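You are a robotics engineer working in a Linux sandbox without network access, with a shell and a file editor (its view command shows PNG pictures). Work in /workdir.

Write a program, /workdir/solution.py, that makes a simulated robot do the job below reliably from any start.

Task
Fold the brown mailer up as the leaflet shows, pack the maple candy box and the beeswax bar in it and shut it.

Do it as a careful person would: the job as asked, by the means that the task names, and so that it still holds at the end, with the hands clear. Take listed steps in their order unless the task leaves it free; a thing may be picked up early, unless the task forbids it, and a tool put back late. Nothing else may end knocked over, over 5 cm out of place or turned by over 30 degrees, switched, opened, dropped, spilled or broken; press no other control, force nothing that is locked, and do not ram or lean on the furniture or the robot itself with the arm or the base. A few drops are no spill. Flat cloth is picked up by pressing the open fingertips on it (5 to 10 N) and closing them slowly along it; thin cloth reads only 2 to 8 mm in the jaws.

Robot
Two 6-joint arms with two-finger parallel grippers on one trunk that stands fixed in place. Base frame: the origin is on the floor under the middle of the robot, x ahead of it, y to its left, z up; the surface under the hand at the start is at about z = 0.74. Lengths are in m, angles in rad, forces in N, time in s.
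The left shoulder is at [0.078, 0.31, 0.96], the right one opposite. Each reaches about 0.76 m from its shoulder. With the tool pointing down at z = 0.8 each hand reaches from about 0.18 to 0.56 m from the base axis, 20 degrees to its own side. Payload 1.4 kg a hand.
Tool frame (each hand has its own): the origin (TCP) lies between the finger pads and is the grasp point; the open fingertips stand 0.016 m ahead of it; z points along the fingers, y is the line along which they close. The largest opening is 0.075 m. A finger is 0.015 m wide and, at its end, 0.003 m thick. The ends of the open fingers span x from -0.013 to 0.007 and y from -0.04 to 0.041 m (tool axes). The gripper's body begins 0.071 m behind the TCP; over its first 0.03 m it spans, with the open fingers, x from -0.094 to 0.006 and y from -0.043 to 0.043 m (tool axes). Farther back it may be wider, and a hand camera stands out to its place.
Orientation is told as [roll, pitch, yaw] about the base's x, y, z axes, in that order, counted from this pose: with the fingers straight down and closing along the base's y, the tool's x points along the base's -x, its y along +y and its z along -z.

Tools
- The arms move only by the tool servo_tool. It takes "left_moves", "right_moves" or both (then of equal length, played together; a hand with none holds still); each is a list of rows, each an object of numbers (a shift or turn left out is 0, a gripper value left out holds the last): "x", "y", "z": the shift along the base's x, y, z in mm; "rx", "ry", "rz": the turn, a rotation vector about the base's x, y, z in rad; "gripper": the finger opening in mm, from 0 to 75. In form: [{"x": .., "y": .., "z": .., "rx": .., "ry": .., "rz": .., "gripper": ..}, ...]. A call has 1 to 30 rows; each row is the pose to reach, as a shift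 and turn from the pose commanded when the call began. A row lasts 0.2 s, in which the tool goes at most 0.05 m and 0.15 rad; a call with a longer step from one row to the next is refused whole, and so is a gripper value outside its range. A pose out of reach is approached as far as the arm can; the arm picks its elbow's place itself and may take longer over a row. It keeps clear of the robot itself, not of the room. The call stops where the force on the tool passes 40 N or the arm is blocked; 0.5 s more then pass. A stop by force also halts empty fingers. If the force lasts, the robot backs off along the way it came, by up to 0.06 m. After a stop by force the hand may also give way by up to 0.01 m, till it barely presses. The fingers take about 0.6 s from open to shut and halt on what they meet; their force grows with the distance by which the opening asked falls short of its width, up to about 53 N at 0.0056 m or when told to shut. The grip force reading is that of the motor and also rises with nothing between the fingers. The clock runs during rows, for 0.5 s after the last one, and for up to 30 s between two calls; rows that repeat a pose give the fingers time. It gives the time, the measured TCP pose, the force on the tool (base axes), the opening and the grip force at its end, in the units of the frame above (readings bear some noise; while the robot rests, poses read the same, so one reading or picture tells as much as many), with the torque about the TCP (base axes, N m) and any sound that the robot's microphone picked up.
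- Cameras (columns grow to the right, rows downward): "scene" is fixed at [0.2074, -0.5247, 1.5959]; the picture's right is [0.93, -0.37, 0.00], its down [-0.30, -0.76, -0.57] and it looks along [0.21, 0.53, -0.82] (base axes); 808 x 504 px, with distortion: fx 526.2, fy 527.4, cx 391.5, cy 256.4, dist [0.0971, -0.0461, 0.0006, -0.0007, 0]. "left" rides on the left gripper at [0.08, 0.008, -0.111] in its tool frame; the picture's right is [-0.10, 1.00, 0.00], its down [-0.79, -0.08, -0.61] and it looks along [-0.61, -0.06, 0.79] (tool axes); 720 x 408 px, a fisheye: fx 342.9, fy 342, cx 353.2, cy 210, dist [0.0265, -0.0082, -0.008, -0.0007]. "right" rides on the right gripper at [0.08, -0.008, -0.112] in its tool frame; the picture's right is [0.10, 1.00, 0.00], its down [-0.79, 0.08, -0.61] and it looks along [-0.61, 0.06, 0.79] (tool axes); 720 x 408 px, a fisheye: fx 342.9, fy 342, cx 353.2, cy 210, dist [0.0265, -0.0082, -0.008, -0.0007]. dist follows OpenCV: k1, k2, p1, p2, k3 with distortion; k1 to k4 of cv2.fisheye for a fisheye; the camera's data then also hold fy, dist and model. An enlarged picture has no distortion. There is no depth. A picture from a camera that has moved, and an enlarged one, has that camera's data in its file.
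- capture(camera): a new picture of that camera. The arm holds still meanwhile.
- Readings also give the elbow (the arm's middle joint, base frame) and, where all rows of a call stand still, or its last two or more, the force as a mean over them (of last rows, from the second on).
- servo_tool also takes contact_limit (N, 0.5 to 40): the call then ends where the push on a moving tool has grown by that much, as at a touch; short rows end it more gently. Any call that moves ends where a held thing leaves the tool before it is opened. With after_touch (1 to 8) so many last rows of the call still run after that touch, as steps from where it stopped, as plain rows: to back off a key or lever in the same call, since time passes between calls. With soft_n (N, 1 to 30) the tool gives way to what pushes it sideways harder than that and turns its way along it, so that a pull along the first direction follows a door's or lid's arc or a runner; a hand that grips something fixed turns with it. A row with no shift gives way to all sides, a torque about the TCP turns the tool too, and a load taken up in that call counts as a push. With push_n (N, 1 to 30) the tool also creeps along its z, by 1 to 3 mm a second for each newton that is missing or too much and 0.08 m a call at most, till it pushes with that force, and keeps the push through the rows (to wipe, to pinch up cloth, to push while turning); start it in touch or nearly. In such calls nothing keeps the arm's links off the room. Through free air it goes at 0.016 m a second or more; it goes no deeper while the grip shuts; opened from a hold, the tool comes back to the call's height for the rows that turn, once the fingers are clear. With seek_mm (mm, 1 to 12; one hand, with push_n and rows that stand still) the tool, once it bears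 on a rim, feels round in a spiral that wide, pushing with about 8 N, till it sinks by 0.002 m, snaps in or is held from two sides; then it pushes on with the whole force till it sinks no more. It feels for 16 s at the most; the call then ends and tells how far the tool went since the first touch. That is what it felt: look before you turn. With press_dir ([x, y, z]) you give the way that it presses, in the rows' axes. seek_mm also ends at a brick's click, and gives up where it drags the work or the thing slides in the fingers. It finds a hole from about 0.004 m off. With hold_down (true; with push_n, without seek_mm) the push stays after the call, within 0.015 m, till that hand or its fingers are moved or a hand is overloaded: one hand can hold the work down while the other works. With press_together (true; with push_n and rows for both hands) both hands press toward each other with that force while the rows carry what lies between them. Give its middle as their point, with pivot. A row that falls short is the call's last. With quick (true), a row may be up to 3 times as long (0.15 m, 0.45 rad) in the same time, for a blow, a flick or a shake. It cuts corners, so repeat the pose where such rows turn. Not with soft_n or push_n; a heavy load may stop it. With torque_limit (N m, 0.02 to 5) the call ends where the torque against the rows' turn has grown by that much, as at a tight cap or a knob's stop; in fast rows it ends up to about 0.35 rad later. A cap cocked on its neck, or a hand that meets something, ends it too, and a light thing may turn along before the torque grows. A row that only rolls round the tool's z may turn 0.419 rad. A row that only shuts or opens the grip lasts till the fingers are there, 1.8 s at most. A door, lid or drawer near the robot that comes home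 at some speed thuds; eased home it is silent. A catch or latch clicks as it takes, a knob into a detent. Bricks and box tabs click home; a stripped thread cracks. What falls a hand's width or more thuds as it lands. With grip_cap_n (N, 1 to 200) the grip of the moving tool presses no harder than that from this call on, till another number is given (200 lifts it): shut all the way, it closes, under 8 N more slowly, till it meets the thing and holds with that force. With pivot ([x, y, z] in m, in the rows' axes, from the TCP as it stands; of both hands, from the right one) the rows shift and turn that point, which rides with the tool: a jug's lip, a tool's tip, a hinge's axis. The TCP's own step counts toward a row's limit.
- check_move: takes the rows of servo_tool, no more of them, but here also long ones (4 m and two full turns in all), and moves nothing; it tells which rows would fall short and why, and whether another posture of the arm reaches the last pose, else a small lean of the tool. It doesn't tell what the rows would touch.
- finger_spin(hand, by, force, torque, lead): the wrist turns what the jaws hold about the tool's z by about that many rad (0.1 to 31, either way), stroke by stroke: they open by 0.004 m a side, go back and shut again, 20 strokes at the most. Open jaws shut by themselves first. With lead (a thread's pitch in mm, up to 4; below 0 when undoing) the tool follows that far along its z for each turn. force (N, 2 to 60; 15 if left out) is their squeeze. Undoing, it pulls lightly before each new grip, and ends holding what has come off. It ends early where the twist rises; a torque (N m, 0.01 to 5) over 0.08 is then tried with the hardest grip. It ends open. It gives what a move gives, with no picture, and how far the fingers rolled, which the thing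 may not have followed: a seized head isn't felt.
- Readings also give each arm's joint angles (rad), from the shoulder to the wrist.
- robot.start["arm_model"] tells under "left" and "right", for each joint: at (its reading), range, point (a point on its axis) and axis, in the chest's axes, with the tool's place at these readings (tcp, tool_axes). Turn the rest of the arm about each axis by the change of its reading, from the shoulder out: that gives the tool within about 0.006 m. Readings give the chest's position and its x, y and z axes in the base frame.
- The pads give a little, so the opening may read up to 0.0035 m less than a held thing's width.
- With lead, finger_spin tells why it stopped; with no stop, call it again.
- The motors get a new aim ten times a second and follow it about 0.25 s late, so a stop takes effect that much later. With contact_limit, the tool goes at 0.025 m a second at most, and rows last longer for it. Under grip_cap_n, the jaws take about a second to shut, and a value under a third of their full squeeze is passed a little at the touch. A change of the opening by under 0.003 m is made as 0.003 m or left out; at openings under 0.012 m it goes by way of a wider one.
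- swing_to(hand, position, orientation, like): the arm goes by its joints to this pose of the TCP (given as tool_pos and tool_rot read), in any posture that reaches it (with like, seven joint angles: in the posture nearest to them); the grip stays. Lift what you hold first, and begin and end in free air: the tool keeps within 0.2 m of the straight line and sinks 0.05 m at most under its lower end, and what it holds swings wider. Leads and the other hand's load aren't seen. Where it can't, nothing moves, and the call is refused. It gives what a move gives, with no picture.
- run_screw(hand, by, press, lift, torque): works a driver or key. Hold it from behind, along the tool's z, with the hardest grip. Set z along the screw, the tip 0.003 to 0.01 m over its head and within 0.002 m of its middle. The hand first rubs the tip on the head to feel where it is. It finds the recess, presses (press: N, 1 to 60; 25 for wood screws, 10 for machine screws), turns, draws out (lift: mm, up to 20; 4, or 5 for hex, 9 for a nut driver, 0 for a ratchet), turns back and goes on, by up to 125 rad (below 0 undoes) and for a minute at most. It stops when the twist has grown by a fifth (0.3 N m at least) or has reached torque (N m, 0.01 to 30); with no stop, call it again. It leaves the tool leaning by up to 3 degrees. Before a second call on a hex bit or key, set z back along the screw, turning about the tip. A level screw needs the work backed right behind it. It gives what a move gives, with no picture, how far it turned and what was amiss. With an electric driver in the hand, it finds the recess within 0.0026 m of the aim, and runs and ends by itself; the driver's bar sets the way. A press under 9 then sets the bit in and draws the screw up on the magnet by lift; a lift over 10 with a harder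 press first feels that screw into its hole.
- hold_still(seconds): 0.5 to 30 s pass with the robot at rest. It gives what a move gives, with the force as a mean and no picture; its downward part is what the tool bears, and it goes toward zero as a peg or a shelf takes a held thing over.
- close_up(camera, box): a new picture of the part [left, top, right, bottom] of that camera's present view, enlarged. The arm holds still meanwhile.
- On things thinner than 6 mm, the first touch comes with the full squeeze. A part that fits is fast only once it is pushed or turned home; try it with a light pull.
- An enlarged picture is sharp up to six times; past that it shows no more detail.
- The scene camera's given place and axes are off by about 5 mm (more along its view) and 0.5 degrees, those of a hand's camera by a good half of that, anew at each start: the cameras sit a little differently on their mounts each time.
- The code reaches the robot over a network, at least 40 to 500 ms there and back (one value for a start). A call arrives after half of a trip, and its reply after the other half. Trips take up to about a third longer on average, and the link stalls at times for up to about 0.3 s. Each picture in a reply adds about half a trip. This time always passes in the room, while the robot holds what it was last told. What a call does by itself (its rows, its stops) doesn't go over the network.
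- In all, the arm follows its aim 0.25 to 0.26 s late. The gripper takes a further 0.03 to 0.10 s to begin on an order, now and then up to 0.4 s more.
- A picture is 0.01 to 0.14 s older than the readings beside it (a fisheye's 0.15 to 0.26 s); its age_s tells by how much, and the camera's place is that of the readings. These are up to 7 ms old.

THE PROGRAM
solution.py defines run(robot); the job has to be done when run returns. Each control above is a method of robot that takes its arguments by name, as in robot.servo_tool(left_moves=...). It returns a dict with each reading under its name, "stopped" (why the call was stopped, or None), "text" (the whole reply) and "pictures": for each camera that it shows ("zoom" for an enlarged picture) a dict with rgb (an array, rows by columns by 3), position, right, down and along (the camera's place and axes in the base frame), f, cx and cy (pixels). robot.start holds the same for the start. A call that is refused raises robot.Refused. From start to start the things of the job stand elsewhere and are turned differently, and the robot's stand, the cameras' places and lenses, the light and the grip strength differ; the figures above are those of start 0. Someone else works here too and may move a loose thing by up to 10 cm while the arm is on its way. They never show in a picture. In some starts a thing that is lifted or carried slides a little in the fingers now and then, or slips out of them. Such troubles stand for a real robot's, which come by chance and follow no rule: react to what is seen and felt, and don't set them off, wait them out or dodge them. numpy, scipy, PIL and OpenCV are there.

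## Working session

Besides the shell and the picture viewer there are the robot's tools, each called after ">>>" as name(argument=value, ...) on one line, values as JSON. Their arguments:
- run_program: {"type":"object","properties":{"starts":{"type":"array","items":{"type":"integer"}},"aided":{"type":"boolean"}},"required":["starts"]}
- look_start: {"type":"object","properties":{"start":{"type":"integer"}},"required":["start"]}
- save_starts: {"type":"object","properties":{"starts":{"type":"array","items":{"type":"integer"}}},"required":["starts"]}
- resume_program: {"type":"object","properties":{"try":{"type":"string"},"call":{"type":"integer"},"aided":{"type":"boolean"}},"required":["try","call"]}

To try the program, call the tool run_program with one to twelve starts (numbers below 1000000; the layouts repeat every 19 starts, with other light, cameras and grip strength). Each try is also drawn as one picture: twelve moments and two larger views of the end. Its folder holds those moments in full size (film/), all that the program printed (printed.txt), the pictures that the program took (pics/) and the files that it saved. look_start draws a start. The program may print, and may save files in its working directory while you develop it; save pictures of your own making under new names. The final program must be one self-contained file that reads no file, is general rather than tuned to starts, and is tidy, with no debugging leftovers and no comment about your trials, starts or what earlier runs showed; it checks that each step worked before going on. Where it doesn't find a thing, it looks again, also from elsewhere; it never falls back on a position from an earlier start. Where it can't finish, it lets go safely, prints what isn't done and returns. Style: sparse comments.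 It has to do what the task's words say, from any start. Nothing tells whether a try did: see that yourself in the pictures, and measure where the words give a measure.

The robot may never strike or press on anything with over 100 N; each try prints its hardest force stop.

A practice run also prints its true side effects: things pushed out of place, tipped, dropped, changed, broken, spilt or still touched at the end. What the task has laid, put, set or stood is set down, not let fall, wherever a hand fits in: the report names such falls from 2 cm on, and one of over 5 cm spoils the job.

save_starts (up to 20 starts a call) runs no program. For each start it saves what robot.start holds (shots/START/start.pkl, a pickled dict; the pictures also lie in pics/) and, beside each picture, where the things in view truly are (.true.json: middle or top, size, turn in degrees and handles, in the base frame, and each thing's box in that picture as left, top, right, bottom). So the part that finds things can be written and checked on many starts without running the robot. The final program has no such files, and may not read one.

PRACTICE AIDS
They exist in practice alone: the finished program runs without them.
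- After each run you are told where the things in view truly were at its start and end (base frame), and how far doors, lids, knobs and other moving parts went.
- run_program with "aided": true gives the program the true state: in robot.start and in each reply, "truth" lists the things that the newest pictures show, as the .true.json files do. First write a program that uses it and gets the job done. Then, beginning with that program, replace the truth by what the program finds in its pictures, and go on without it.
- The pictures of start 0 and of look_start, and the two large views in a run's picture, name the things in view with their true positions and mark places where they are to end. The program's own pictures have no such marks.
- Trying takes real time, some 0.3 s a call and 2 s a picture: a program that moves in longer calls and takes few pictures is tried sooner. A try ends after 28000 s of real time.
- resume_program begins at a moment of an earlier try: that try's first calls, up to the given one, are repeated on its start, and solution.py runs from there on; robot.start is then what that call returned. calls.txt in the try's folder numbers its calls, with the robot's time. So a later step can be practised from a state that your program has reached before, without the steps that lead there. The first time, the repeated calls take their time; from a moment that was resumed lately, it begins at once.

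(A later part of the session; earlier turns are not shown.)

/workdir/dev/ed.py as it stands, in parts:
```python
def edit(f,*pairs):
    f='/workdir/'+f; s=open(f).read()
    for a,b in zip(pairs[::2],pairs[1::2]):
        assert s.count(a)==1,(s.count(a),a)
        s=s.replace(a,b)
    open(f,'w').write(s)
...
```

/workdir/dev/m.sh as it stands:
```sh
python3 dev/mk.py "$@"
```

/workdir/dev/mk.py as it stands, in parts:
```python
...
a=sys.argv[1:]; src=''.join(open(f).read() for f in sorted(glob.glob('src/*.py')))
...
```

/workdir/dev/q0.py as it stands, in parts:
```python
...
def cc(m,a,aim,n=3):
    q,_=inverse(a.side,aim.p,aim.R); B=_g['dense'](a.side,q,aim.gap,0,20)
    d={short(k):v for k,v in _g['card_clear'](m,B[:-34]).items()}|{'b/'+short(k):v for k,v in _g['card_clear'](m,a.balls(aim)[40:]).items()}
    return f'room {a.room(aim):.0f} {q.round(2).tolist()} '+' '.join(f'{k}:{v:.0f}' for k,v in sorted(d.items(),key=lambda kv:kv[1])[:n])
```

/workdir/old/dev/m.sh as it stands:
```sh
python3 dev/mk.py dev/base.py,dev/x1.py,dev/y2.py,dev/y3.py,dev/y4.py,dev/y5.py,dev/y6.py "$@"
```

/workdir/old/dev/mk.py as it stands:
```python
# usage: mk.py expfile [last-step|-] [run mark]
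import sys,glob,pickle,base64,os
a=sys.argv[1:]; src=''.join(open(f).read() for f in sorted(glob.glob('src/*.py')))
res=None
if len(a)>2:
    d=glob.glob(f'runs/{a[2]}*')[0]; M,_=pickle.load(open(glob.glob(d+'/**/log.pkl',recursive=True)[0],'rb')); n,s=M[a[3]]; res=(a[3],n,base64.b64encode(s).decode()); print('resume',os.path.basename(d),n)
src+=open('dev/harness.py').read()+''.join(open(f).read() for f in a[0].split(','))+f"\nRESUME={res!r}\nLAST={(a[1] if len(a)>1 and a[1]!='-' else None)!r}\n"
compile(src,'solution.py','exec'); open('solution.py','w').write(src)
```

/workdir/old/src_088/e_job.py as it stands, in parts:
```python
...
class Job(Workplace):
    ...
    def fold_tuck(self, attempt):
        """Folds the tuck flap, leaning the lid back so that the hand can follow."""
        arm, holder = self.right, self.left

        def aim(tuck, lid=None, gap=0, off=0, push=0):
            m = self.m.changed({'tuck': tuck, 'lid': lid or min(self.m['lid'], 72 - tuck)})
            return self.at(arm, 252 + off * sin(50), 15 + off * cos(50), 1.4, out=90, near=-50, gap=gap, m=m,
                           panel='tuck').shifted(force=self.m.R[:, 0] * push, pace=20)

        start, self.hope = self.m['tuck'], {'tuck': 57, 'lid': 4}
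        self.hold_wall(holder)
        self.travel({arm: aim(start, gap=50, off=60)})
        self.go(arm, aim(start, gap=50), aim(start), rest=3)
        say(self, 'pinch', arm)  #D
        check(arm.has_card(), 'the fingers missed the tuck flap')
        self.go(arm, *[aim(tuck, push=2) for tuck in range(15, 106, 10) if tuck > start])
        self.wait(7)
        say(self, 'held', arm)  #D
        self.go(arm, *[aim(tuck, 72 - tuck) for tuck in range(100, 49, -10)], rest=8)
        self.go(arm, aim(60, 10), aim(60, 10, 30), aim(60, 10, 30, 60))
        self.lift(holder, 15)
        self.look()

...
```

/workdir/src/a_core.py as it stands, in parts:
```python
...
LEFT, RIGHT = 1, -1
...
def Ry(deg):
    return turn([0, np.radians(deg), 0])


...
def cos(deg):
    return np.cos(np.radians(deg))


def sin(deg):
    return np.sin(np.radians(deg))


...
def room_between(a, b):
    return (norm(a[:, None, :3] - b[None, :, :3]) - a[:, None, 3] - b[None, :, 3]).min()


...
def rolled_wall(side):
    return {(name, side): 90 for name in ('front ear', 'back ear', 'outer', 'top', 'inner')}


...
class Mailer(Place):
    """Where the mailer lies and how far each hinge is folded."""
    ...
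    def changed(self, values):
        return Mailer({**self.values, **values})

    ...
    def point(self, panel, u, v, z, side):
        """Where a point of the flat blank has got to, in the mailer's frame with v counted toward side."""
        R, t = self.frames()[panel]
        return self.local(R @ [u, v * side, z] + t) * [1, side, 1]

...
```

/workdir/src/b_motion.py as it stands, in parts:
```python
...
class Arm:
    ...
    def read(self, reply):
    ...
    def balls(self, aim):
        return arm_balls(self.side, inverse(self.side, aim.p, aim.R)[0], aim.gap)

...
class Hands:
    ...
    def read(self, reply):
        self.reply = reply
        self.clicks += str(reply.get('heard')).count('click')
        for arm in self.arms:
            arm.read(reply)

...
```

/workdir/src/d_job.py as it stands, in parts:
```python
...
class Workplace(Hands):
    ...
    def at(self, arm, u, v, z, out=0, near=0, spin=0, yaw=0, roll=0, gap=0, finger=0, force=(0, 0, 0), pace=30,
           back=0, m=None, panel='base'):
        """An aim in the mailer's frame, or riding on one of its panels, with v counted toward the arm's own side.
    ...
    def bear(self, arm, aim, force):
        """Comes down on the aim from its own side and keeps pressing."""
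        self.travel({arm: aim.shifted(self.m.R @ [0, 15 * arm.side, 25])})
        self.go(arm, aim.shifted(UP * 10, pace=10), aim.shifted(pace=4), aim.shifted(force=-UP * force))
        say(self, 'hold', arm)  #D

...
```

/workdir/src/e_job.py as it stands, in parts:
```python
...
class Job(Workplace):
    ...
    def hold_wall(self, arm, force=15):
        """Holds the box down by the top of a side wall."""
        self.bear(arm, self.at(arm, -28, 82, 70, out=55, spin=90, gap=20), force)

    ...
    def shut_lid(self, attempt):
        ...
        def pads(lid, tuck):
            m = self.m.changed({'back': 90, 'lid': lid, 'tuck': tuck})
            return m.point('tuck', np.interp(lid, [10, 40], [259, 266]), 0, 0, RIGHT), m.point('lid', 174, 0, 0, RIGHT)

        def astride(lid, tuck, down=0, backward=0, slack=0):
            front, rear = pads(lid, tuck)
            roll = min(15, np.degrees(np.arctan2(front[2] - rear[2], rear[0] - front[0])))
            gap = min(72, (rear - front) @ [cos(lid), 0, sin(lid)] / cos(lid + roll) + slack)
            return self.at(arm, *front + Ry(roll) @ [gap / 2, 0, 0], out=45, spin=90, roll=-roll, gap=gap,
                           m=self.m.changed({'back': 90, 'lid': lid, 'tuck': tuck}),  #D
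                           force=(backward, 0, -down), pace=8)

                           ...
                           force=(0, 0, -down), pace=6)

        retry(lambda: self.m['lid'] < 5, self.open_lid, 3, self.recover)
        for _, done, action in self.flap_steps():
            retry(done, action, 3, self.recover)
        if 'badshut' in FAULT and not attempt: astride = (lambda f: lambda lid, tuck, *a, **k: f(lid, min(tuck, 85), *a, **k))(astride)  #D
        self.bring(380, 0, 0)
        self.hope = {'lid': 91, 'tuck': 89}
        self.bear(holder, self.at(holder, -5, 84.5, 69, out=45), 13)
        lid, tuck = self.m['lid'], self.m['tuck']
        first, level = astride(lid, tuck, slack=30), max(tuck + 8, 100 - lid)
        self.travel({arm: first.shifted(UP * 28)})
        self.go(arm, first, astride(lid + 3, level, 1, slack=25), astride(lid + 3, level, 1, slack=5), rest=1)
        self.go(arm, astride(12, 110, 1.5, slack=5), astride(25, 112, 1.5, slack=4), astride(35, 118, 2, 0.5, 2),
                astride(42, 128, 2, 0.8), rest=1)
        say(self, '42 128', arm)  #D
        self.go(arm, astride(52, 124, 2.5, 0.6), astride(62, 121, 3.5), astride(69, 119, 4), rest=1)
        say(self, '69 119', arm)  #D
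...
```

```bash
cd /workdir && cat src/c_vision.py; cat dev/q0.py dev/q1.py; cat dev/mk.py
```

```text
# ---------------------------------------------------------------- seeing

def warmth_of(rgb):
    return (rgb[..., 0] - rgb[..., 2]) / (rgb[..., 0] + rgb[..., 2] + 10)


class View:
    """A picture, its colours balanced on the blue table top, and its camera."""

    def __init__(self, picture, pose=None):
        self.lens = picture
        self.p, self.R = pose or (np.array(picture['position']) * 1000, Rotation.from_matrix(
            np.c_[picture['right'], picture['down'], picture['along']]).as_matrix())
        self.rgb = cv2.GaussianBlur(picture['rgb'].astype(np.float32), (0, 0), 0.7)
        warmth = warmth_of(self.rgb)
        self.rgb *= [78, 101, 130] / np.median(self.rgb[warmth < np.percentile(warmth, 5) + 0.08], 0)
        self.warmth = warmth_of(self.rgb)
        red, _, blue = np.moveaxis(self.rgb, 2, 0)
        card = (self.warmth > 0.12) & (self.warmth < 0.4)
        self.blueness = blue - red * (np.median(blue[card] / red[card]) if card.any() else 0.6)

    def pixels(self, points, pose=None):
        p, R = pose or (self.p, self.R)
        x, y, z = np.moveaxis((points - p) @ R, -1, 0)
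        k = self.lens.get('dist', [0] * 4)
        if self.lens.get('model') == 'fisheye':
            r = np.hypot(x, y) + 1e-9
            angle = np.minimum(np.arctan2(r, z), 1.45)
            gain = angle * np.polyval([*k[::-1], 1], angle ** 2) / r
            x, y = x * gain, y * gain
        else:
            x, y = x / z, y / z
            r2 = np.minimum(x * x + y * y, 1.2)
            gain = 1 + k[0] * r2 + k[1] * r2 ** 2 + 2 * k[2] * y + 2 * k[3] * x
            x, y = x * gain + k[3] * r2, y * gain + k[2] * r2
        f = self.lens['f']
        return np.stack([x * f + self.lens['cx'], y * self.lens.get('fy', f) + self.lens['cy']], -1)


def sample(image, pixels):
    return map_coordinates(image, [pixels[..., 1], pixels[..., 0]], order=1)


def match_edges(mailer, view, reach):
    """Where the mailer's outline meets the blue table top near where it is expected."""
    half = UP * CARD / 2
    middle, along, out, over, under = view.pixels(mailer.placed(RIM_PANEL, np.array(
        [RIM, RIM + np.cross(RIM_OUT, UP), RIM + RIM_OUT, RIM + half, RIM - half])))
    normal = (along - middle)[:, ::-1] * [1, -1]
    normal *= (np.sign(((out - middle) * normal).sum(1)) / (norm(normal) + 1e-9))[:, None]
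    upper = (((over - under) * normal).sum(1) > 0)[:, None]
    edge = np.where(upper, over, under)
    cover = np.zeros(view.warmth.shape, np.uint8)
    for number in range(len(PANELS)):
        for face in (over, under):
            cv2.fillPoly(cover, [np.round(face[RIM_PANEL == number]).astype(np.int32)], 1)
    free = np.flatnonzero(sample(cover, edge + normal * 3) + sample(cover, edge + normal * 7) == 0)
    steps = np.arange(-reach - 3, reach + 3.1, 0.5)
    line = edge[free, None] + steps[:, None] * normal[free, None]
    warmth, blueness = sample(view.warmth, line), sample(view.blueness, line)
    level = (blueness[:, :-13] + blueness[:, 13:]) / 2
    before, after = level - blueness[:, 6:-7], level - blueness[:, 7:-6]
    crossing = (warmth[:, :-13] > 0.08) & (warmth[:, 13:] < -0.1) & (before > 0) & (after <= 0)
    offsets = np.where(crossing, steps[6:-7] + 0.5 * before / (np.abs(before - after) + 1e-9), 1e3)
    offset = offsets[np.arange(len(free)), np.abs(offsets).argmin(1)]
    found, offset = free[offset < 1e3], offset[offset < 1e3]
    return (RIM_PANEL[found], (RIM + np.where(upper, half, -half))[found],
            edge[found] + normal[found] * offset[:, None], normal[found])


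def fit(mailer, views, spread, slack=(0.7, 0.12), reaches=(20, 12, 7, 4, 3)):
    """Moves the values named in spread, and each camera within its slack, till the outline fits the pictures.

    Returns the mailer and the number of outline points that fit; the views are corrected in place."""
    poses = [(view.p, view.R) for view in views]
    scale = np.r_[list(spread.values()), np.tile(np.repeat(slack, 3), len(views))]

    def unpack(x):
        x = x * scale
        changed = mailer.changed({key: mailer[key] + dx for key, dx in zip(spread, x)})
        return changed, [(p + dx[:3], turn(np.radians(dx[3:])) @ R)
                         for (p, R), dx in zip(poses, x[len(spread):].reshape(-1, 6))]

    def misses(x):
        changed, cameras = unpack(x)
        return np.concatenate([((view.pixels(changed.placed(panel, points), camera) - pixels) * normal).sum(1)
                               for view, camera, (panel, points, pixels, normal) in zip(views, cameras, matches)])

    x, fitted = np.zeros(len(scale)), mailer
    for reach in reaches:
        matches = [match_edges(fitted, view, reach) for view in views]
        r = misses(x)
        J = np.array([misses(x + e * 1e-3) - r for e in np.eye(len(x))]).T / 1e-3
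        step = np.zeros(len(x))
        for _ in range(8):
            weight = 1 / np.hypot(1, (r + J @ step) * 8 / reach) / (reach / 3) ** 2
            step = -np.linalg.solve(J.T * weight @ J + np.eye(len(x)), J.T @ (weight * r) + x)
        x = x + step
        fitted, cameras = unpack(x)
        for view, camera in zip(views, cameras):
            view.p, view.R = camera
    return fitted, int((np.abs(misses(x)) < 0.8).sum())


CELL = 4
GRID = np.stack([*np.meshgrid(np.arange(-100, 1000, CELL), np.arange(-700, 700, CELL), indexing='ij')], -1)
GRID = np.concatenate([GRID, np.full((*GRID.shape[:2], 1), TABLE)], -1)


def find_blank(views):
    """The flat blank's place, by sliding its shape over the part of the table that is within reach."""
    warmth = np.array([sample(view.warmth, view.pixels(GRID)) for view in views]) * (norm(GRID[..., :2]) < 750)
    card, blue = np.float32((warmth > 0.08) & (warmth < 0.45)).sum(0), np.float32(warmth < -0.1).sum(0)
    results = []
    for yaw in range(-60, 61, 4):
        shape = np.zeros((161, 161), np.float32)
        for _, _, _, outline in PANELS.values():
            cv2.fillPoly(shape, [np.round((outline @ Rz(yaw)[:2, :2].T)[:, ::-1] / CELL + 80).astype(np.int32)], 1)
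        margin = cv2.dilate(shape, np.ones((11, 11))) - shape
        score = cv2.filter2D(card - 3 * blue, -1, shape) + cv2.filter2D(2 * (blue - card), -1, margin)
        results.append((score.max(), *GRID[np.unravel_index(score.argmax(), score.shape)][:2], yaw))
    return Mailer(dict(zip(('x', 'y', 'yaw'), max(results)[1:])))


def patches(warmth, likeness):
    """Places that may be the item: those in its colour, alone and with all that adjoins them on the blue table."""
    blobs = cv2.connectedComponents(np.uint8(warmth > -0.02))[1]
    for level in (1, 0.7):
        own = (warmth > 0.2) & (likeness > level)
        specks = cv2.connectedComponents(np.uint8(own))[1]
        own &= np.bincount(specks.ravel())[specks] > 7
        count, groups = cv2.connectedComponents(cv2.dilate(np.uint8(own), np.ones((33, 33))))
        for patch in (own & (groups == group) for group in range(1, count)):
            if patch.sum() >= 20:
                yield from (shape for shape in (patch, np.isin(blobs, blobs[patch])) if shape.sum() <= 4000)


def find_item(item, view, floor=0):
    """By how many mm the item's outline misses the likeliest patch in the picture, and its place there."""
    fine = cv2.resize(GRID, None, fx=2, fy=2) + UP * floor
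    pixels = view.pixels(fine)
    warmth = sample(view.warmth, pixels)
    redness = sample(view.rgb @ np.float32([1, -2, 1]) / (view.rgb.sum(2) + 15), pixels)
    ways = np.array([Rz(angle)[0] for angle in range(0, 360, 10)])
    turned = np.array([item.corners @ Rz(yaw).T for yaw in range(180)])
    results = [(np.inf, 0, 0, 0)]
    for shape in patches(warmth, item.colour[0] * warmth + item.colour[1] * redness):
        extent, middle = (fine[shape] @ ways.T).max(0), fine[shape].mean(0)
        for _ in range(3):
            rays = middle + turned - view.p
            shadows = view.p + rays * (middle[2] - view.p[2]) / rays[..., 2:]
            misses = extent - (shadows @ ways.T).max(1)
            shifts = misses @ ways * 2 / len(ways)
            errors = np.sqrt(((misses - shifts @ ways.T) ** 2).mean(1))
            middle = middle + shifts[errors.argmin()]
        results.append((errors.min(), *middle[:2], errors.argmin()))
    return min(results)[0], Place(*min(results)[1:])


# ---------------------------------------------------------------- measuring the folded mailer

def hidden(frames, points, eye):
    """Which points have card between them and the eye."""
    R, t = frames
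    eyes, ends = ((eye - t)[:, None] @ R), (points - t[:, None]) @ R
    share = (CARD / 2 - ends[..., 2]) / (eyes[..., 2] - ends[..., 2] + 1e-9)
    panel, point = np.nonzero((share > 0.004) & (share < 1))
    hits = ends[panel, point, :2] + (eyes[panel, 0, :2] - ends[panel, point, :2]) * share[panel, point, None]
    u, v = np.clip(hits + 300.5, 0, 599).astype(int).T
    return np.bincount(point[FLAT[u, v] == panel], minlength=len(points)) > 0


def halved(image):
    return cv2.resize(np.float32(image), None, fx=0.5, fy=0.5, interpolation=cv2.INTER_AREA)


class Evidence:
    """What a picture says for and against a shape of the mailer."""

    def __init__(self, view, bare):
        self.view = view
        table, inside = np.zeros(view.warmth.shape, np.uint8), cv2.erode(np.uint8(bare), np.ones((9, 9)))
        for border in cv2.findContours(inside, cv2.RETR_EXTERNAL, cv2.CHAIN_APPROX_NONE)[0]:
            cv2.fillPoly(table, [np.int32(view.pixels(GRID[border[:, 0, 1], border[:, 0, 0]]))], 1)
        card = (view.warmth > 0.09) & (view.warmth < 0.5)
        self.card = halved(card * table)
        self.area = halved(card * (0.2 + 0.8 * table) - (view.warmth < -0.11))
        light = np.log(cv2.GaussianBlur(view.rgb[..., 0], (0, 0), 0.7) + 50)
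        slopes = [cv2.Sobel(light, -1, *order) / 8 / P['cap'] for order in ((1, 0), (0, 1))]
        ridges = cv2.Canny(*[np.int16(100 * slope) for slope in slopes], P['lo'], P['hi'], L2gradient=True) > 0
        edges = ridges * np.hypot(*slopes).clip(0, 1)
        self.edges = cv2.dilate(np.float32(card), np.ones((3, 3))) * (edges - cv2.blur(edges, (15, 15)) - P['bias'])

    def cover(self, rim):
        cover = np.zeros(self.area.shape, np.float32)
        for outline in np.split(np.int32(self.view.pixels(rim) * 8 - 4), RIM_STARTS):
            cv2.fillPoly(cover, [outline], 1, shift=4)
        return cover

    def covered(self, rim):
        """Card under the shape, less blue table under it, in pixels."""
        return 4 * np.vdot(self.cover(rim), self.area)

    def traced(self, frames, strokes):
        """How much of the visible edges runs along steps in brightness, in pixels."""
        band = np.zeros(self.edges.shape, np.float32)
        seen = ~hidden(frames, strokes.mean(1), self.view.p)
        cv2.polylines(band, np.int32(self.view.pixels(strokes[seen]) * 16), False, 1, 2, shift=4)
        return np.vdot(band, self.edges)

    def misfit(self, rim):
        """The area in pixels, slivers aside, of card left out of the shape and of table within it."""
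        cover = self.cover(rim)
        wrong = np.where(cover > 0, -self.area, self.card * cv2.dilate(cover, np.ones((25, 25)))) > 0.5
        return 4 * int(cv2.morphologyEx(np.uint8(wrong), cv2.MORPH_OPEN, np.ones((3, 3))).sum())


P = dict(cap=0.035, bias=0.03, edge=5, prior=2, firm=6, lo=20, hi=45)  #D


def measure(before, expected, views, bare):
    """The shape of the mailer that the pictures bear out best, and the share of the card in them that it explains."""
    proofs = [Evidence(view, bare) for view in views]
    hoped, free = before.changed(expected), before.free_hinges()

    def merit(m, edges=True):
        rim = m.placed(RIM_PANEL, RIM)
        total = sum(proof.covered(rim) for proof in proofs) - 200 * max(0, TABLE - 3 - rim[:, 2].min())
        if edges:
            frames = tuple(map(np.array, zip(*m.frames().values())))
            strokes = m.placed(RIM_PANEL, RIM + np.cross(RIM_OUT, UP) * [[[1.5]], [[-1.5]]]).swapaxes(0, 1)
            total += P['edge'] * sum(proof.traced(frames, strokes) for proof in proofs)
        return total - sum(abs(m[key] - hoped[key]) * (P['prior'] if key in expected else P['firm']) for key in free)

    def climb(m, moves, steps, edges):
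        best = merit(m, edges)
        for step, move, sign in itertools.product(steps, moves, (1, -1)):
            while True:
                trial = m.moved({key: sign * step * share for key, share in move.items()})
                value = merit(trial, edges)
                if value <= best:
                    break
                m, best = trial, value
        return m

    def roughly(m):
        m = max((m.moved({'x': x, 'y': y}) for x, y in itertools.product((0, 45, -45, 90, -90), repeat=2)),
                key=lambda m: merit(m, False))
        return climb(climb(m, slides, (24, 12, 6), False), slides + hinges, (12, 6, 6, 3), False)

    slides = [{'x': 1}, {'y': 1}, {'yaw': 0.5}]
    hinges = [{key: 1} for key in free] + [{'back': 1, 'lid': -1}, {'lid': 1, 'tuck': -1}]
    spread = {'x': 10, 'y': 10, 'yaw': 5} | {key: 4 for key in free}
    poses = [(view.p, view.R) for view in views]
    m = max((roughly(before.toward(expected, t)) for t in ((1, 0.5, 0) if expected else [0])), key=merit)
    m = fit(m, views, spread, reaches=(10, 6, 4))[0]
    for key in free:
        m = max((m.moved({key: turned}) for turned in range(-48, 49, 4)), key=merit)
    m = climb(m, hinges, (3, 1.5), True)
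    for view, pose in zip(views, poses):
        view.p, view.R = pose
    m = fit(m, views, spread, reaches=(6, 4, 3))[0]
    return m, sum(proof.misfit(m.placed(RIM_PANEL, RIM)) for proof in proofs)
import sys,os,json,pickle
exec(open('/workdir/solution.py').read())
_p=open('/workdir/dev/plan.py').read().replace("exec(open('/workdir/src/a_core.py').read())",''); _g=dict(globals()); exec(_p,_g)
class Stub:
    n=0; time=0; T={}
r=Stub(); r.start=pickle.load(open('shots/4/start.pkl','rb')); job=Job(r)
def cc(m,a,aim,n=3):
    q,_=inverse(a.side,aim.p,aim.R); B=_g['dense'](a.side,q,aim.gap,0,20)
    d={short(k):v for k,v in _g['card_clear'](m,B[:-34]).items()}|{'b/'+short(k):v for k,v in _g['card_clear'](m,a.balls(aim)[40:]).items()}
    return f'room {a.room(aim):.0f} {q.round(2).tolist()} '+' '.join(f'{k}:{v:.0f}' for k,v in sorted(d.items(),key=lambda kv:kv[1])[:n])
exec(open('/workdir/dev/q0.py').read())
m0=Mailer(dict(x=382,y=0,yaw=0,front=89,back=89,lid=54,tuck=49)|rolled_wall(1)|rolled_wall(-1)|{('wing',1):90,('wing',-1):90})
arm=job.right
for x,yaw in ((370,-4),(394,4)):
    print(x)
    for tuck,lid in ((105,-33),(125,-53),(135,-58),(140,-58),(80,0),(75,10),(70,5)):
        m=m0.changed({'lid':lid,'x':x,'tuck':tuck,'yaw':yaw}); a=job.at(arm,252,15,1.4,out=90,near=-50,m=m,panel='tuck')
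        h=job.at(job.left,-28,82,70,out=55,spin=90,gap=20,m=m)
        print('   ',tuck,lid,cc(m,arm,a,4),round(room_between(arm.balls(a),job.left.balls(h))))
# usage: mk.py [last-step|-] [run mark]
import sys,glob,pickle,base64,os
a=sys.argv[1:]; src=''.join(open(f).read() for f in sorted(glob.glob('src/*.py')))
res=None
if len(a)>1:
    d=glob.glob(f'runs/{a[1]}' if '_' in a[1] else f'runs/{a[1]}*')[0]; M,_=pickle.load(open(d+'/log.pkl','rb')); n,s=M[a[2]]; res=(a[2],n,base64.b64encode(s).decode()); print('resume',os.path.basename(d),n)
src+=open('dev/harness.py').read()+f"\nRESUME={res!r}\nLAST={(a[0] if a and a[0]!='-' else None)!r}\nTRIES={os.environ.get('TRIES',2)}\nFAULT={os.environ.get('FAULT','')!r}\n"
compile(src,'solution.py','exec'); open('solution.py','w').write(src)
```

```bash
cd /workdir && cat > dev/q2.py <<'E'
exec(open('/workdir/dev/q0.py').read())
m0=Mailer(dict(x=382,y=0,yaw=0,front=89,back=90,lid=54,tuck=49)|rolled_wall(1)|rolled_wall(-1)|{('wing',1):90,('wing',-1):90})
arm=job.right
def astride(m,out,v,slack=0):
    lid,tuck=m['lid'],m['tuck']
    front,rear=m.point('tuck', np.interp(lid, [10, 40], [259, 264]), v, 0, RIGHT), m.point('lid', 178, v, 0, RIGHT)
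    roll = min(15, np.degrees(np.arctan2(front[2] - rear[2], rear[0] - front[0])))
    gap = min(72, (rear - front) @ [cos(lid), 0, sin(lid)] / cos(lid + roll) + slack)
    return job.at(arm, *front + Ry(roll) @ [gap / 2, 0, 0], out=out, spin=90, roll=-roll, gap=gap,m=m),roll
for x,y,yaw in ((368,-10,-4),(394,10,4)):
    for out,v in ((45,0),(45,25),(35,25),(25,25)):
        print(x,out,v)
        for lid,tuck in ((-14,75),(-10,114),(12,110),(42,128),(69,119)):
            m=m0.changed({'lid':lid,'x':x,'y':y,'tuck':tuck,'yaw':yaw}); a,roll=astride(m,out,v)
            print('   ',lid,tuck,round(roll),round(a.gap),cc(m,arm,a,5))
    for out,v in ((55,82),(65,83)):
        h=job.at(job.left,-28,v,70,out=out,spin=90,gap=20,m=m); print(out,cc(m,job.left,h,5),round(room_between(arm.balls(a),job.left.balls(h))))
E
dev/m.sh - ; python3 dev/q2.py
```

```text
368 45 0
    -14 75 15 37 room 96 [0.43, 0.64, 1.27, 0.98, 0.78, -0.86] tuck:9 lid:20 b/tuck:43 b/lid:57 Rw:59
    -10 114 15 36 room 124 [0.44, 0.61, 1.42, 0.85, 0.79, -0.84] lid:1 tuck:2 b/lid:31 b/tuck:32 Rw:40
    12 110 15 42 room 151 [0.48, 0.51, 1.64, 0.69, 0.8, -0.79] lid:6 tuck:9 b/lid:20 b/tuck:20 Rw:34
    42 128 -14 40 room 118 [0.65, 0.23, 2.28, -0.08, 1.14, -0.79] tuck:6 lid:6 b/lid:8 b/tuck:9 Rw:24
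    69 119 -37 46 room 50 [0.83, 0.32, 2.62, -0.76, 1.46, -0.89] front:1 tuck:7 lid:7 b/lid:10 b/tuck:10
368 45 25
    -14 75 15 37 room 105 [0.38, 0.61, 1.32, 1.01, 0.77, -0.93] tuck:9 lid:20 Rw:41 b/tuck:45 b/lid:57
    -10 114 15 36 room 132 [0.39, 0.58, 1.47, 0.88, 0.77, -0.91] lid:1 tuck:2 Rw:23 b/lid:31 b/tuck:32
    12 110 15 42 room 149 [0.43, 0.47, 1.69, 0.73, 0.78, -0.86] lid:6 tuck:9 b/lid:20 b/tuck:21 Rw:22
    42 128 -14 40 room 116 [0.59, 0.18, 2.34, -0.07, 1.1, -0.84] tuck:6 lid:6 b/lid:8 b/tuck:9 Rw:13
    69 119 -37 46 room 48 [0.77, 0.27, 2.7, -0.79, 1.41, -0.93] front:1 tuck:7 lid:7 b/lid:10 b/tuck:11
368 35 25
    -14 75 15 37 room 62 [0.43, 0.71, 1.09, 1.23, 0.92, -0.95] tuck:12 lid:23 Rw:45 b/tuck:51 b/lid:65
    -10 114 15 36 room 91 [0.44, 0.66, 1.27, 1.09, 0.92, -0.93] lid:1 tuck:2 Rw:29 b/lid:39 b/tuck:39
    12 110 15 42 room 121 [0.48, 0.55, 1.51, 0.93, 0.93, -0.88] lid:7 tuck:11 b/lid:27 b/tuck:28 Rw:29
    42 128 -14 40 room 116 [0.67, 0.2, 2.21, 0.13, 1.28, -0.82] tuck:7 lid:8 b/lid:16 b/tuck:16 Rw:23
    69 119 -37 46 room 51 [0.86, 0.24, 2.59, -0.55, 1.63, -0.87] front:2 tuck:8 lid:9 b/lid:17 b/tuck:18
368 25 25
    -14 75 15 37 room 16 [0.49, 0.86, 0.8, 1.46, 1.07, -0.95] tuck:14 lid:25 Rw:49 b/tuck:56 b/lid:70
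    -10 114 15 36 room 50 [0.5, 0.78, 1.04, 1.29, 1.07, -0.93] lid:2 tuck:2 Rw:35 b/lid:44 b/tuck:44
    12 110 15 42 room 83 [0.54, 0.65, 1.31, 1.13, 1.07, -0.89] lid:9 tuck:12 b/lid:33 b/tuck:33 Rw:35
    42 128 -14 40 room 117 [0.74, 0.27, 2.07, 0.32, 1.44, -0.78] tuck:8 lid:9 b/lid:21 b/tuck:22 Rw:34
    69 119 -37 46 room 53 [0.94, 0.27, 2.46, -0.31, 1.81, -0.8] front:3 tuck:9 lid:10 b/lid:23 b/tuck:23
55 room 122 [-0.33, 0.37, 2.27, 0.14, 2.48, 1.13] lid:8 Lw:8 tuck:13 Lt:16 Lo:17 59
65 room 87 [-0.26, 0.43, 2.32, 0.0, 2.67, 1.14] Lw:14 lid:14 Lt:16 Lo:16 tuck:18 79
394 45 0
    -14 75 15 37 room 18 [0.46, 0.98, 0.67, 1.35, 0.76, -1.01] tuck:9 lid:20 b/tuck:43 b/lid:57 Rw:59
    -10 114 15 36 room 48 [0.47, 0.88, 0.95, 1.16, 0.76, -1.0] lid:1 tuck:2 b/lid:31 b/tuck:32 Rw:40
    12 110 15 42 room 97 [0.49, 0.73, 1.27, 0.96, 0.77, -0.96] lid:6 tuck:9 b/lid:20 b/tuck:20 Rw:34
    42 128 -14 40 room 145 [0.62, 0.36, 2.08, 0.06, 1.03, -0.95] tuck:6 lid:6 b/lid:8 b/tuck:9 Rw:24
    69 119 -37 46 room 84 [0.74, 0.39, 2.48, -0.67, 1.28, -1.03] front:1 tuck:7 lid:7 b/lid:10 b/tuck:10
394 45 25
    -14 75 15 37 room 25 [0.41, 0.93, 0.75, 1.37, 0.76, -1.08] tuck:9 lid:20 Rw:41 b/tuck:45 b/lid:57
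    -10 114 15 36 room 55 [0.42, 0.85, 1.0, 1.19, 0.76, -1.07] lid:1 tuck:2 Rw:23 b/lid:31 b/tuck:32
    12 110 15 42 room 105 [0.44, 0.7, 1.31, 1.0, 0.76, -1.03] lid:6 tuck:9 b/lid:20 b/tuck:21 Rw:22
    42 128 -14 40 room 147 [0.55, 0.32, 2.12, 0.08, 1.0, -1.0] tuck:6 lid:6 b/lid:8 b/tuck:9 Rw:13
    69 119 -37 46 room 86 [0.67, 0.35, 2.54, -0.68, 1.22, -1.07] front:1 tuck:7 lid:7 b/lid:10 b/tuck:11
394 35 25
    -14 75 15 37 room -32 [0.46, 1.17, 0.24, 1.54, 0.91, -1.09] tuck:21 lid:26 b/tuck:55 Rw:56 b/lid:67
    -10 114 15 36 room 22 [0.47, 0.98, 0.71, 1.41, 0.91, -1.07] lid:1 tuck:2 Rw:29 b/lid:39 b/tuck:39
    12 110 15 42 room 71 [0.5, 0.78, 1.12, 1.18, 0.92, -1.04] lid:7 tuck:11 b/lid:27 b/tuck:28 Rw:29
    42 128 -14 40 room 145 [0.63, 0.34, 2.02, 0.24, 1.18, -0.98] tuck:7 lid:8 b/lid:16 b/tuck:16 Rw:23
    69 119 -37 46 room 82 [0.77, 0.32, 2.47, -0.5, 1.45, -1.03] front:2 tuck:8 lid:9 b/lid:17 b/tuck:18
394 25 25
    -14 75 15 37 room -45 [0.52, 1.17, 0.24, 1.54, 1.07, -1.07] tuck:12 lid:19 b/tuck:47 Rw:53 b/lid:62
    -10 114 15 36 room -36 [0.53, 1.21, 0.24, 1.54, 1.07, -1.06] tuck:0 lid:1 b/lid:44 b/tuck:44 Rw:48
    12 110 15 42 room 32 [0.56, 0.9, 0.87, 1.38, 1.07, -1.03] lid:9 tuck:12 b/lid:33 b/tuck:33 Rw:35
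    42 128 -14 40 room 144 [0.7, 0.39, 1.89, 0.4, 1.36, -0.94] tuck:8 lid:9 b/lid:21 b/tuck:22 Rw:34
    69 119 -37 46 room 80 [0.86, 0.33, 2.37, -0.32, 1.66, -0.97] front:3 tuck:9 lid:10 b/lid:23 b/tuck:23
55 room 130 [-0.29, 0.34, 2.34, 0.0, 2.45, 0.99] lid:8 Lw:8 tuck:13 Lt:16 Lo:17 59
65 room 95 [-0.21, 0.4, 2.41, -0.21, 2.63, 0.97] Lw:14 lid:14 Lt:16 Lo:16 tuck:18 79
```

```bash
cd /workdir && cat > /tmp/e.py <<'E'
exec(open('dev/ed.py').read())
edit('src/e_job.py',
"self.bear(arm, self.at(arm, -28, 82, 70, out=55, spin=90, gap=20), force)","self.bear(arm, self.at(arm, -28, 82.5, 70, out=62, spin=90, gap=20), force)",
"        self.bear(holder, self.at(holder, -5, 84.5, 69, out=45), 13)\n","        self.hold_wall(holder)\n",
"[259, 266]), 0, 0, RIGHT), m.point('lid', 174,","[259, 264]), 0, 0, RIGHT), m.point('lid', 177,",
"[gap / 2, 0, 0], out=45, spin=90, roll=-roll, gap=gap,\n                           m=self.m.changed({'back': 90, 'lid': lid, 'tuck': tuck}),  #D\n                           force","[gap / 2, 0, 0], out=np.interp(lid, [0, 35], [45, 22]), spin=90,\n                           m=self.m.changed({'back': 90, 'lid': lid, 'tuck': tuck}),  #D\n                           roll=-roll, gap=gap, force",
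"[gap / 2, 0, 0], out=45, spin=90","[gap / 2, 0, 0], out=22, spin=90")
E
cat dev/ed.py; python3 /tmp/e.py; FAULT="fine shut_lid" TRIES=1 dev/m.sh - 095_start18 tuck
```

```text
def edit(f,*pairs):
    f='/workdir/'+f; s=open(f).read()
    for a,b in zip(pairs[::2],pairs[1::2]):
        assert s.count(a)==1,(s.count(a),a)
        s=s.replace(a,b)
    open(f,'w').write(s)
def between(f,a,b,new):
    f='/workdir/'+f; s=open(f).read(); i=s.index(a); j=s.index(b,i) if b else len(s); open(f,'w').write(s[:i]+new+s[j:])
resume 095_start18 356
```

>>> resume_program(try="095_start18", call=356, aided=true)

```text
start 18: the program ran to its end; ended at 913 s after 26 calls; force stops 0; side effects: none; picture: runs/097_start18/film.png
truly, at the start (base frame, m): brown mailer middle [0.243, -0.047, 0.741], turned -120.0 degrees; maple candy box middle [0.542, 0.247, 0.749], turned -99.0 degrees; brown mailer inside top [0.247, -0.049, 0.743], turned -120.0 degrees; beeswax bar middle [0.473, -0.316, 0.748], turned -106.0 degrees; brown mailer left wall top middle [0.32, 0.088, 0.741], turned to 0.0 degrees (shut 90.0, open 0.0); brown mailer left outer wall middle [0.303, 0.057, 0.741], turned to -0.0 degrees (shut 90.0, open 0.0); brown mailer left inner wall middle [0.337, 0.117, 0.741], turned to 0.0 degrees (shut 90.0, open 0.0); brown mailer left back ear middle [0.37, 0.006, 0.741], turned to 0.0 degrees (shut 90.0, open 0.0); brown mailer left front ear middle [0.224, 0.089, 0.741], turned to -0.0 degrees (shut 90.0, open 0.0); brown mailer back wall middle [0.318, -0.089, 0.741], turned to -0.0 degrees (shut 90.0, open 0.0); brown mailer left lid wing middle [0.44, -0.044, 0.741], turned to 0.0 degrees (shut 90.0, open 0.0); brown mailer front wall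 middle [0.169, -0.005, 0.741], turned to 0.0 degrees (shut 90.0, open 0.0); brown mailer lid middle [0.391, -0.131, 0.741], turned to -0.0 degrees (shut 90.0, open 0.0); end wall middle [0.315, -0.83, 0.798], turned -90.0 degrees; brown mailer right outer wall middle [0.184, -0.151, 0.741], turned to -0.0 degrees (shut 90.0, open 0.0); brown mailer right back ear middle [0.263, -0.183, 0.741], turned to 0.0 degrees (shut 90.0, open 0.0)
truly, at the end (base frame, m): brown mailer right wall top middle [0.39, -0.089, 0.805], turned to 80.7 degrees (shut 90.0, open 0.0); brown mailer left wall top middle [0.392, 0.081, 0.805], turned to 80.6 degrees (shut 90.0, open 0.0); brown mailer right outer wall middle [0.39, -0.092, 0.773], turned to 89.6 degrees (shut 90.0, open 0.0); brown mailer left outer wall middle [0.392, 0.085, 0.773], turned to 89.6 degrees (shut 90.0, open 0.0); brown mailer right inner wall middle [0.39, -0.085, 0.775], turned to 98.5 degrees (shut 90.0, open 0.0); brown mailer left inner wall middle [0.392, 0.078, 0.775], turned to 98.7 degrees (shut 90.0, open 0.0); brown mailer lid middle [0.391, -0.004, 0.802], turned to 91.4 degrees (shut 90.0, open 0.0); brown mailer front wall middle [0.337, -0.003, 0.773], turned to 89.3 degrees (shut 90.0, open 0.0); leaflet middle [0.692, -0.053, 0.873], turned -93.0 degrees
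truly, parts that move: brown mailer left wall top turns from 90 (shut) to 0 (open) degrees: 0 at the start, 0 to 80.6 on the way, 80.6 at the end; brown mailer left outer wall turns from 90 (shut) to 0 (open) degrees: -0 at the start, -0 to 90.4 on the way, 89.6 at the end; brown mailer left inner wall turns from 90 (shut) to 0 (open) degrees: 0 at the start, 0 to 98.7 on the way, 98.7 at the end; brown mailer left back ear turns from 90 (shut) to 0 (open) degrees: 0 at the start, 0 to 0 on the way, 0 at the end; brown mailer left front ear turns from 90 (shut) to 0 (open) degrees: -0 at the start, -0 to 90.1 on the way, 89.5 at the end; brown mailer back wall turns from 90 (shut) to 0 (open) degrees: -0 at the start, -0 to 91.2 on the way, 91.1 at the end; brown mailer left lid wing turns from 90 (shut) to 0 (open) degrees: 0 at the start, 0 to 91.3 on the way, 91.3 at the end; brown mailer front wall turns from 90 (shut) to 0 (open) degrees: 0 at the start, 0 to 89.6 on the way, 89.3 at the end
```

```bash
cd /workdir && cut -c1-170 runs/097_start18/printed.txt
```

```text
358   872s hold       l [-27.9  81.8  70.1] e[ 0.1 -0.7  0.1] F[ 0.1  0.6 17.4] g20 | 392,-3,0,0d,t0 front=90 back=91 lid=-14 tuck=76 Lfe=90 Lbe=90? Lo=90 Lt=81 Li=99 Lw=
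360   878s   .0       r [ 74.6  -1.4 177.6] e[-3.3 -1.4  1.7] F[ 4.2 -1.6  1.2] g69 | 392,-3,0,0d,t0 tuck=79
361   879s   .1       r [ 61.5  -1.  158.1] e[-4.1 -1.   5.8] F[3.4 0.1 1.8] g63 | 392,-3,0,0d,t0 lid=-9 tuck=107
362   880s   .2       r [ 55.7  -0.4 158.5] e[-0.2 -0.4  3.5] F[ 3.7 -0.2  1.3] g41 | 392,-3,0,0d,t0 lid=-13 tuck=113
363   882s   .0       r [ 26.   -1.8 146.7] e[ 3.8 -1.8  4.8] F[ 1.7 -0.8  1. ] g47 | 392,-3,0,0d,t0 lid=4 tuck=111
364   883s   .1       r [  9.1  -3.1 130.9] e[ 1.4 -3.1  6.2] F[-3.5  2.   2. ] g54 | 392,-3,0,0d,t0 lid=18
365   884s   .2       r [ -3.5  -1.4 116. ] e[-1.9 -1.4  2. ] F[ 2.  -0.5  2.4] g48 | 391,-3,0,0d,t0 lid=32 tuck=117
366   886s   .3       r [ -4.1  -0.2 108.9] e[ 0.8 -0.2  3.6] F[ 0.7 -2.6  2.1] g39 | 391,-4,0,-1d,t0 lid=38 tuck=131
366   886s 42 128     r [ -4.1  -0.2 108.9] e[ 0.8 -0.2  3.6] F[ 0.7 -2.6  2.1] g39 | 391,-4,0,-1d,t0 
367   887s   .0       r [-10.7  -0.6 100.2] e[ 1.8 -0.6  5.7] F[ 0.7 -0.8  3.2] g42 | 391,-4,0,-1d,t0 lid=45 tuck=128
368   888s   .1       r [-18.6  -0.4  86.7] e[-0.7 -0.4  4.2] F[ 2.7 -0.5  1. ] g46 | 391,-4,0,-1d,t0 lid=57 tuck=123
369   889s   .2       r [-25.    0.2  70.8] e[-4.8  0.2 -2.7] F[-0.1  0.1  6.7] g45 | 391,-4,0,-1d,t0 lid=72 tuck=118
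369   889s 69 119     r [-25.    0.2  70.8] e[-4.8  0.2 -2.7] F[-0.1  0.1  6.7] g45 | 391,-4,0,-1d,t0 
370   891s   .0       r [-27.   -0.8  71.5] e[ 1.2 -0.8 -4.5] F[ 1.3 -0.2  2.5] g54 | 391,-4,0,-1d,t0 lid=76 tuck=100
371   892s   .1       r [-32.6   1.2  66.2] e[  1.4   1.2 -11.1] F[-0.7 -0.8  2.7] g60 | 391,-4,0,-1d,t0 lid=88 tuck=92
372   893s   .2       r [-38.9   3.3  65.9] e[  3.3   3.3 -10.4] F[-0.9 -1.   3.3] g75 | 391,-4,0,-1d,t0 lid=89 tuck=90
373   894s   .3       r [-39.4   2.8  63.9] e[ 4.   2.8 -2. ] F[ 0.7  0.8 13.2] g74 | 391,-4,0,-1d,t0 lid=91 tuck=88
374   903s held       r [-39.3   2.6  63.9] e[ 4.1  2.6 -2. ] F[-0.   1.5 12.4] g74 | 391,-4,0,-1d,t0 
   saw shut 0 0 [-0.5 -0.2  0. ] 
382   913s = shut     | 391,-4,0,-1d,t0 
real 58
                                                                                                                                                                          
```

```bash
cd /workdir && TRIES=4 dev/m.sh - && nproc && free -g | head -2 && df -h /workdir | tail -1
```

```text
2
               total        used        free      shared  buff/cache   available
Mem:               3           0           3           0           0           3
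/dev/vda        252G  2.7G   79G   4% /
```

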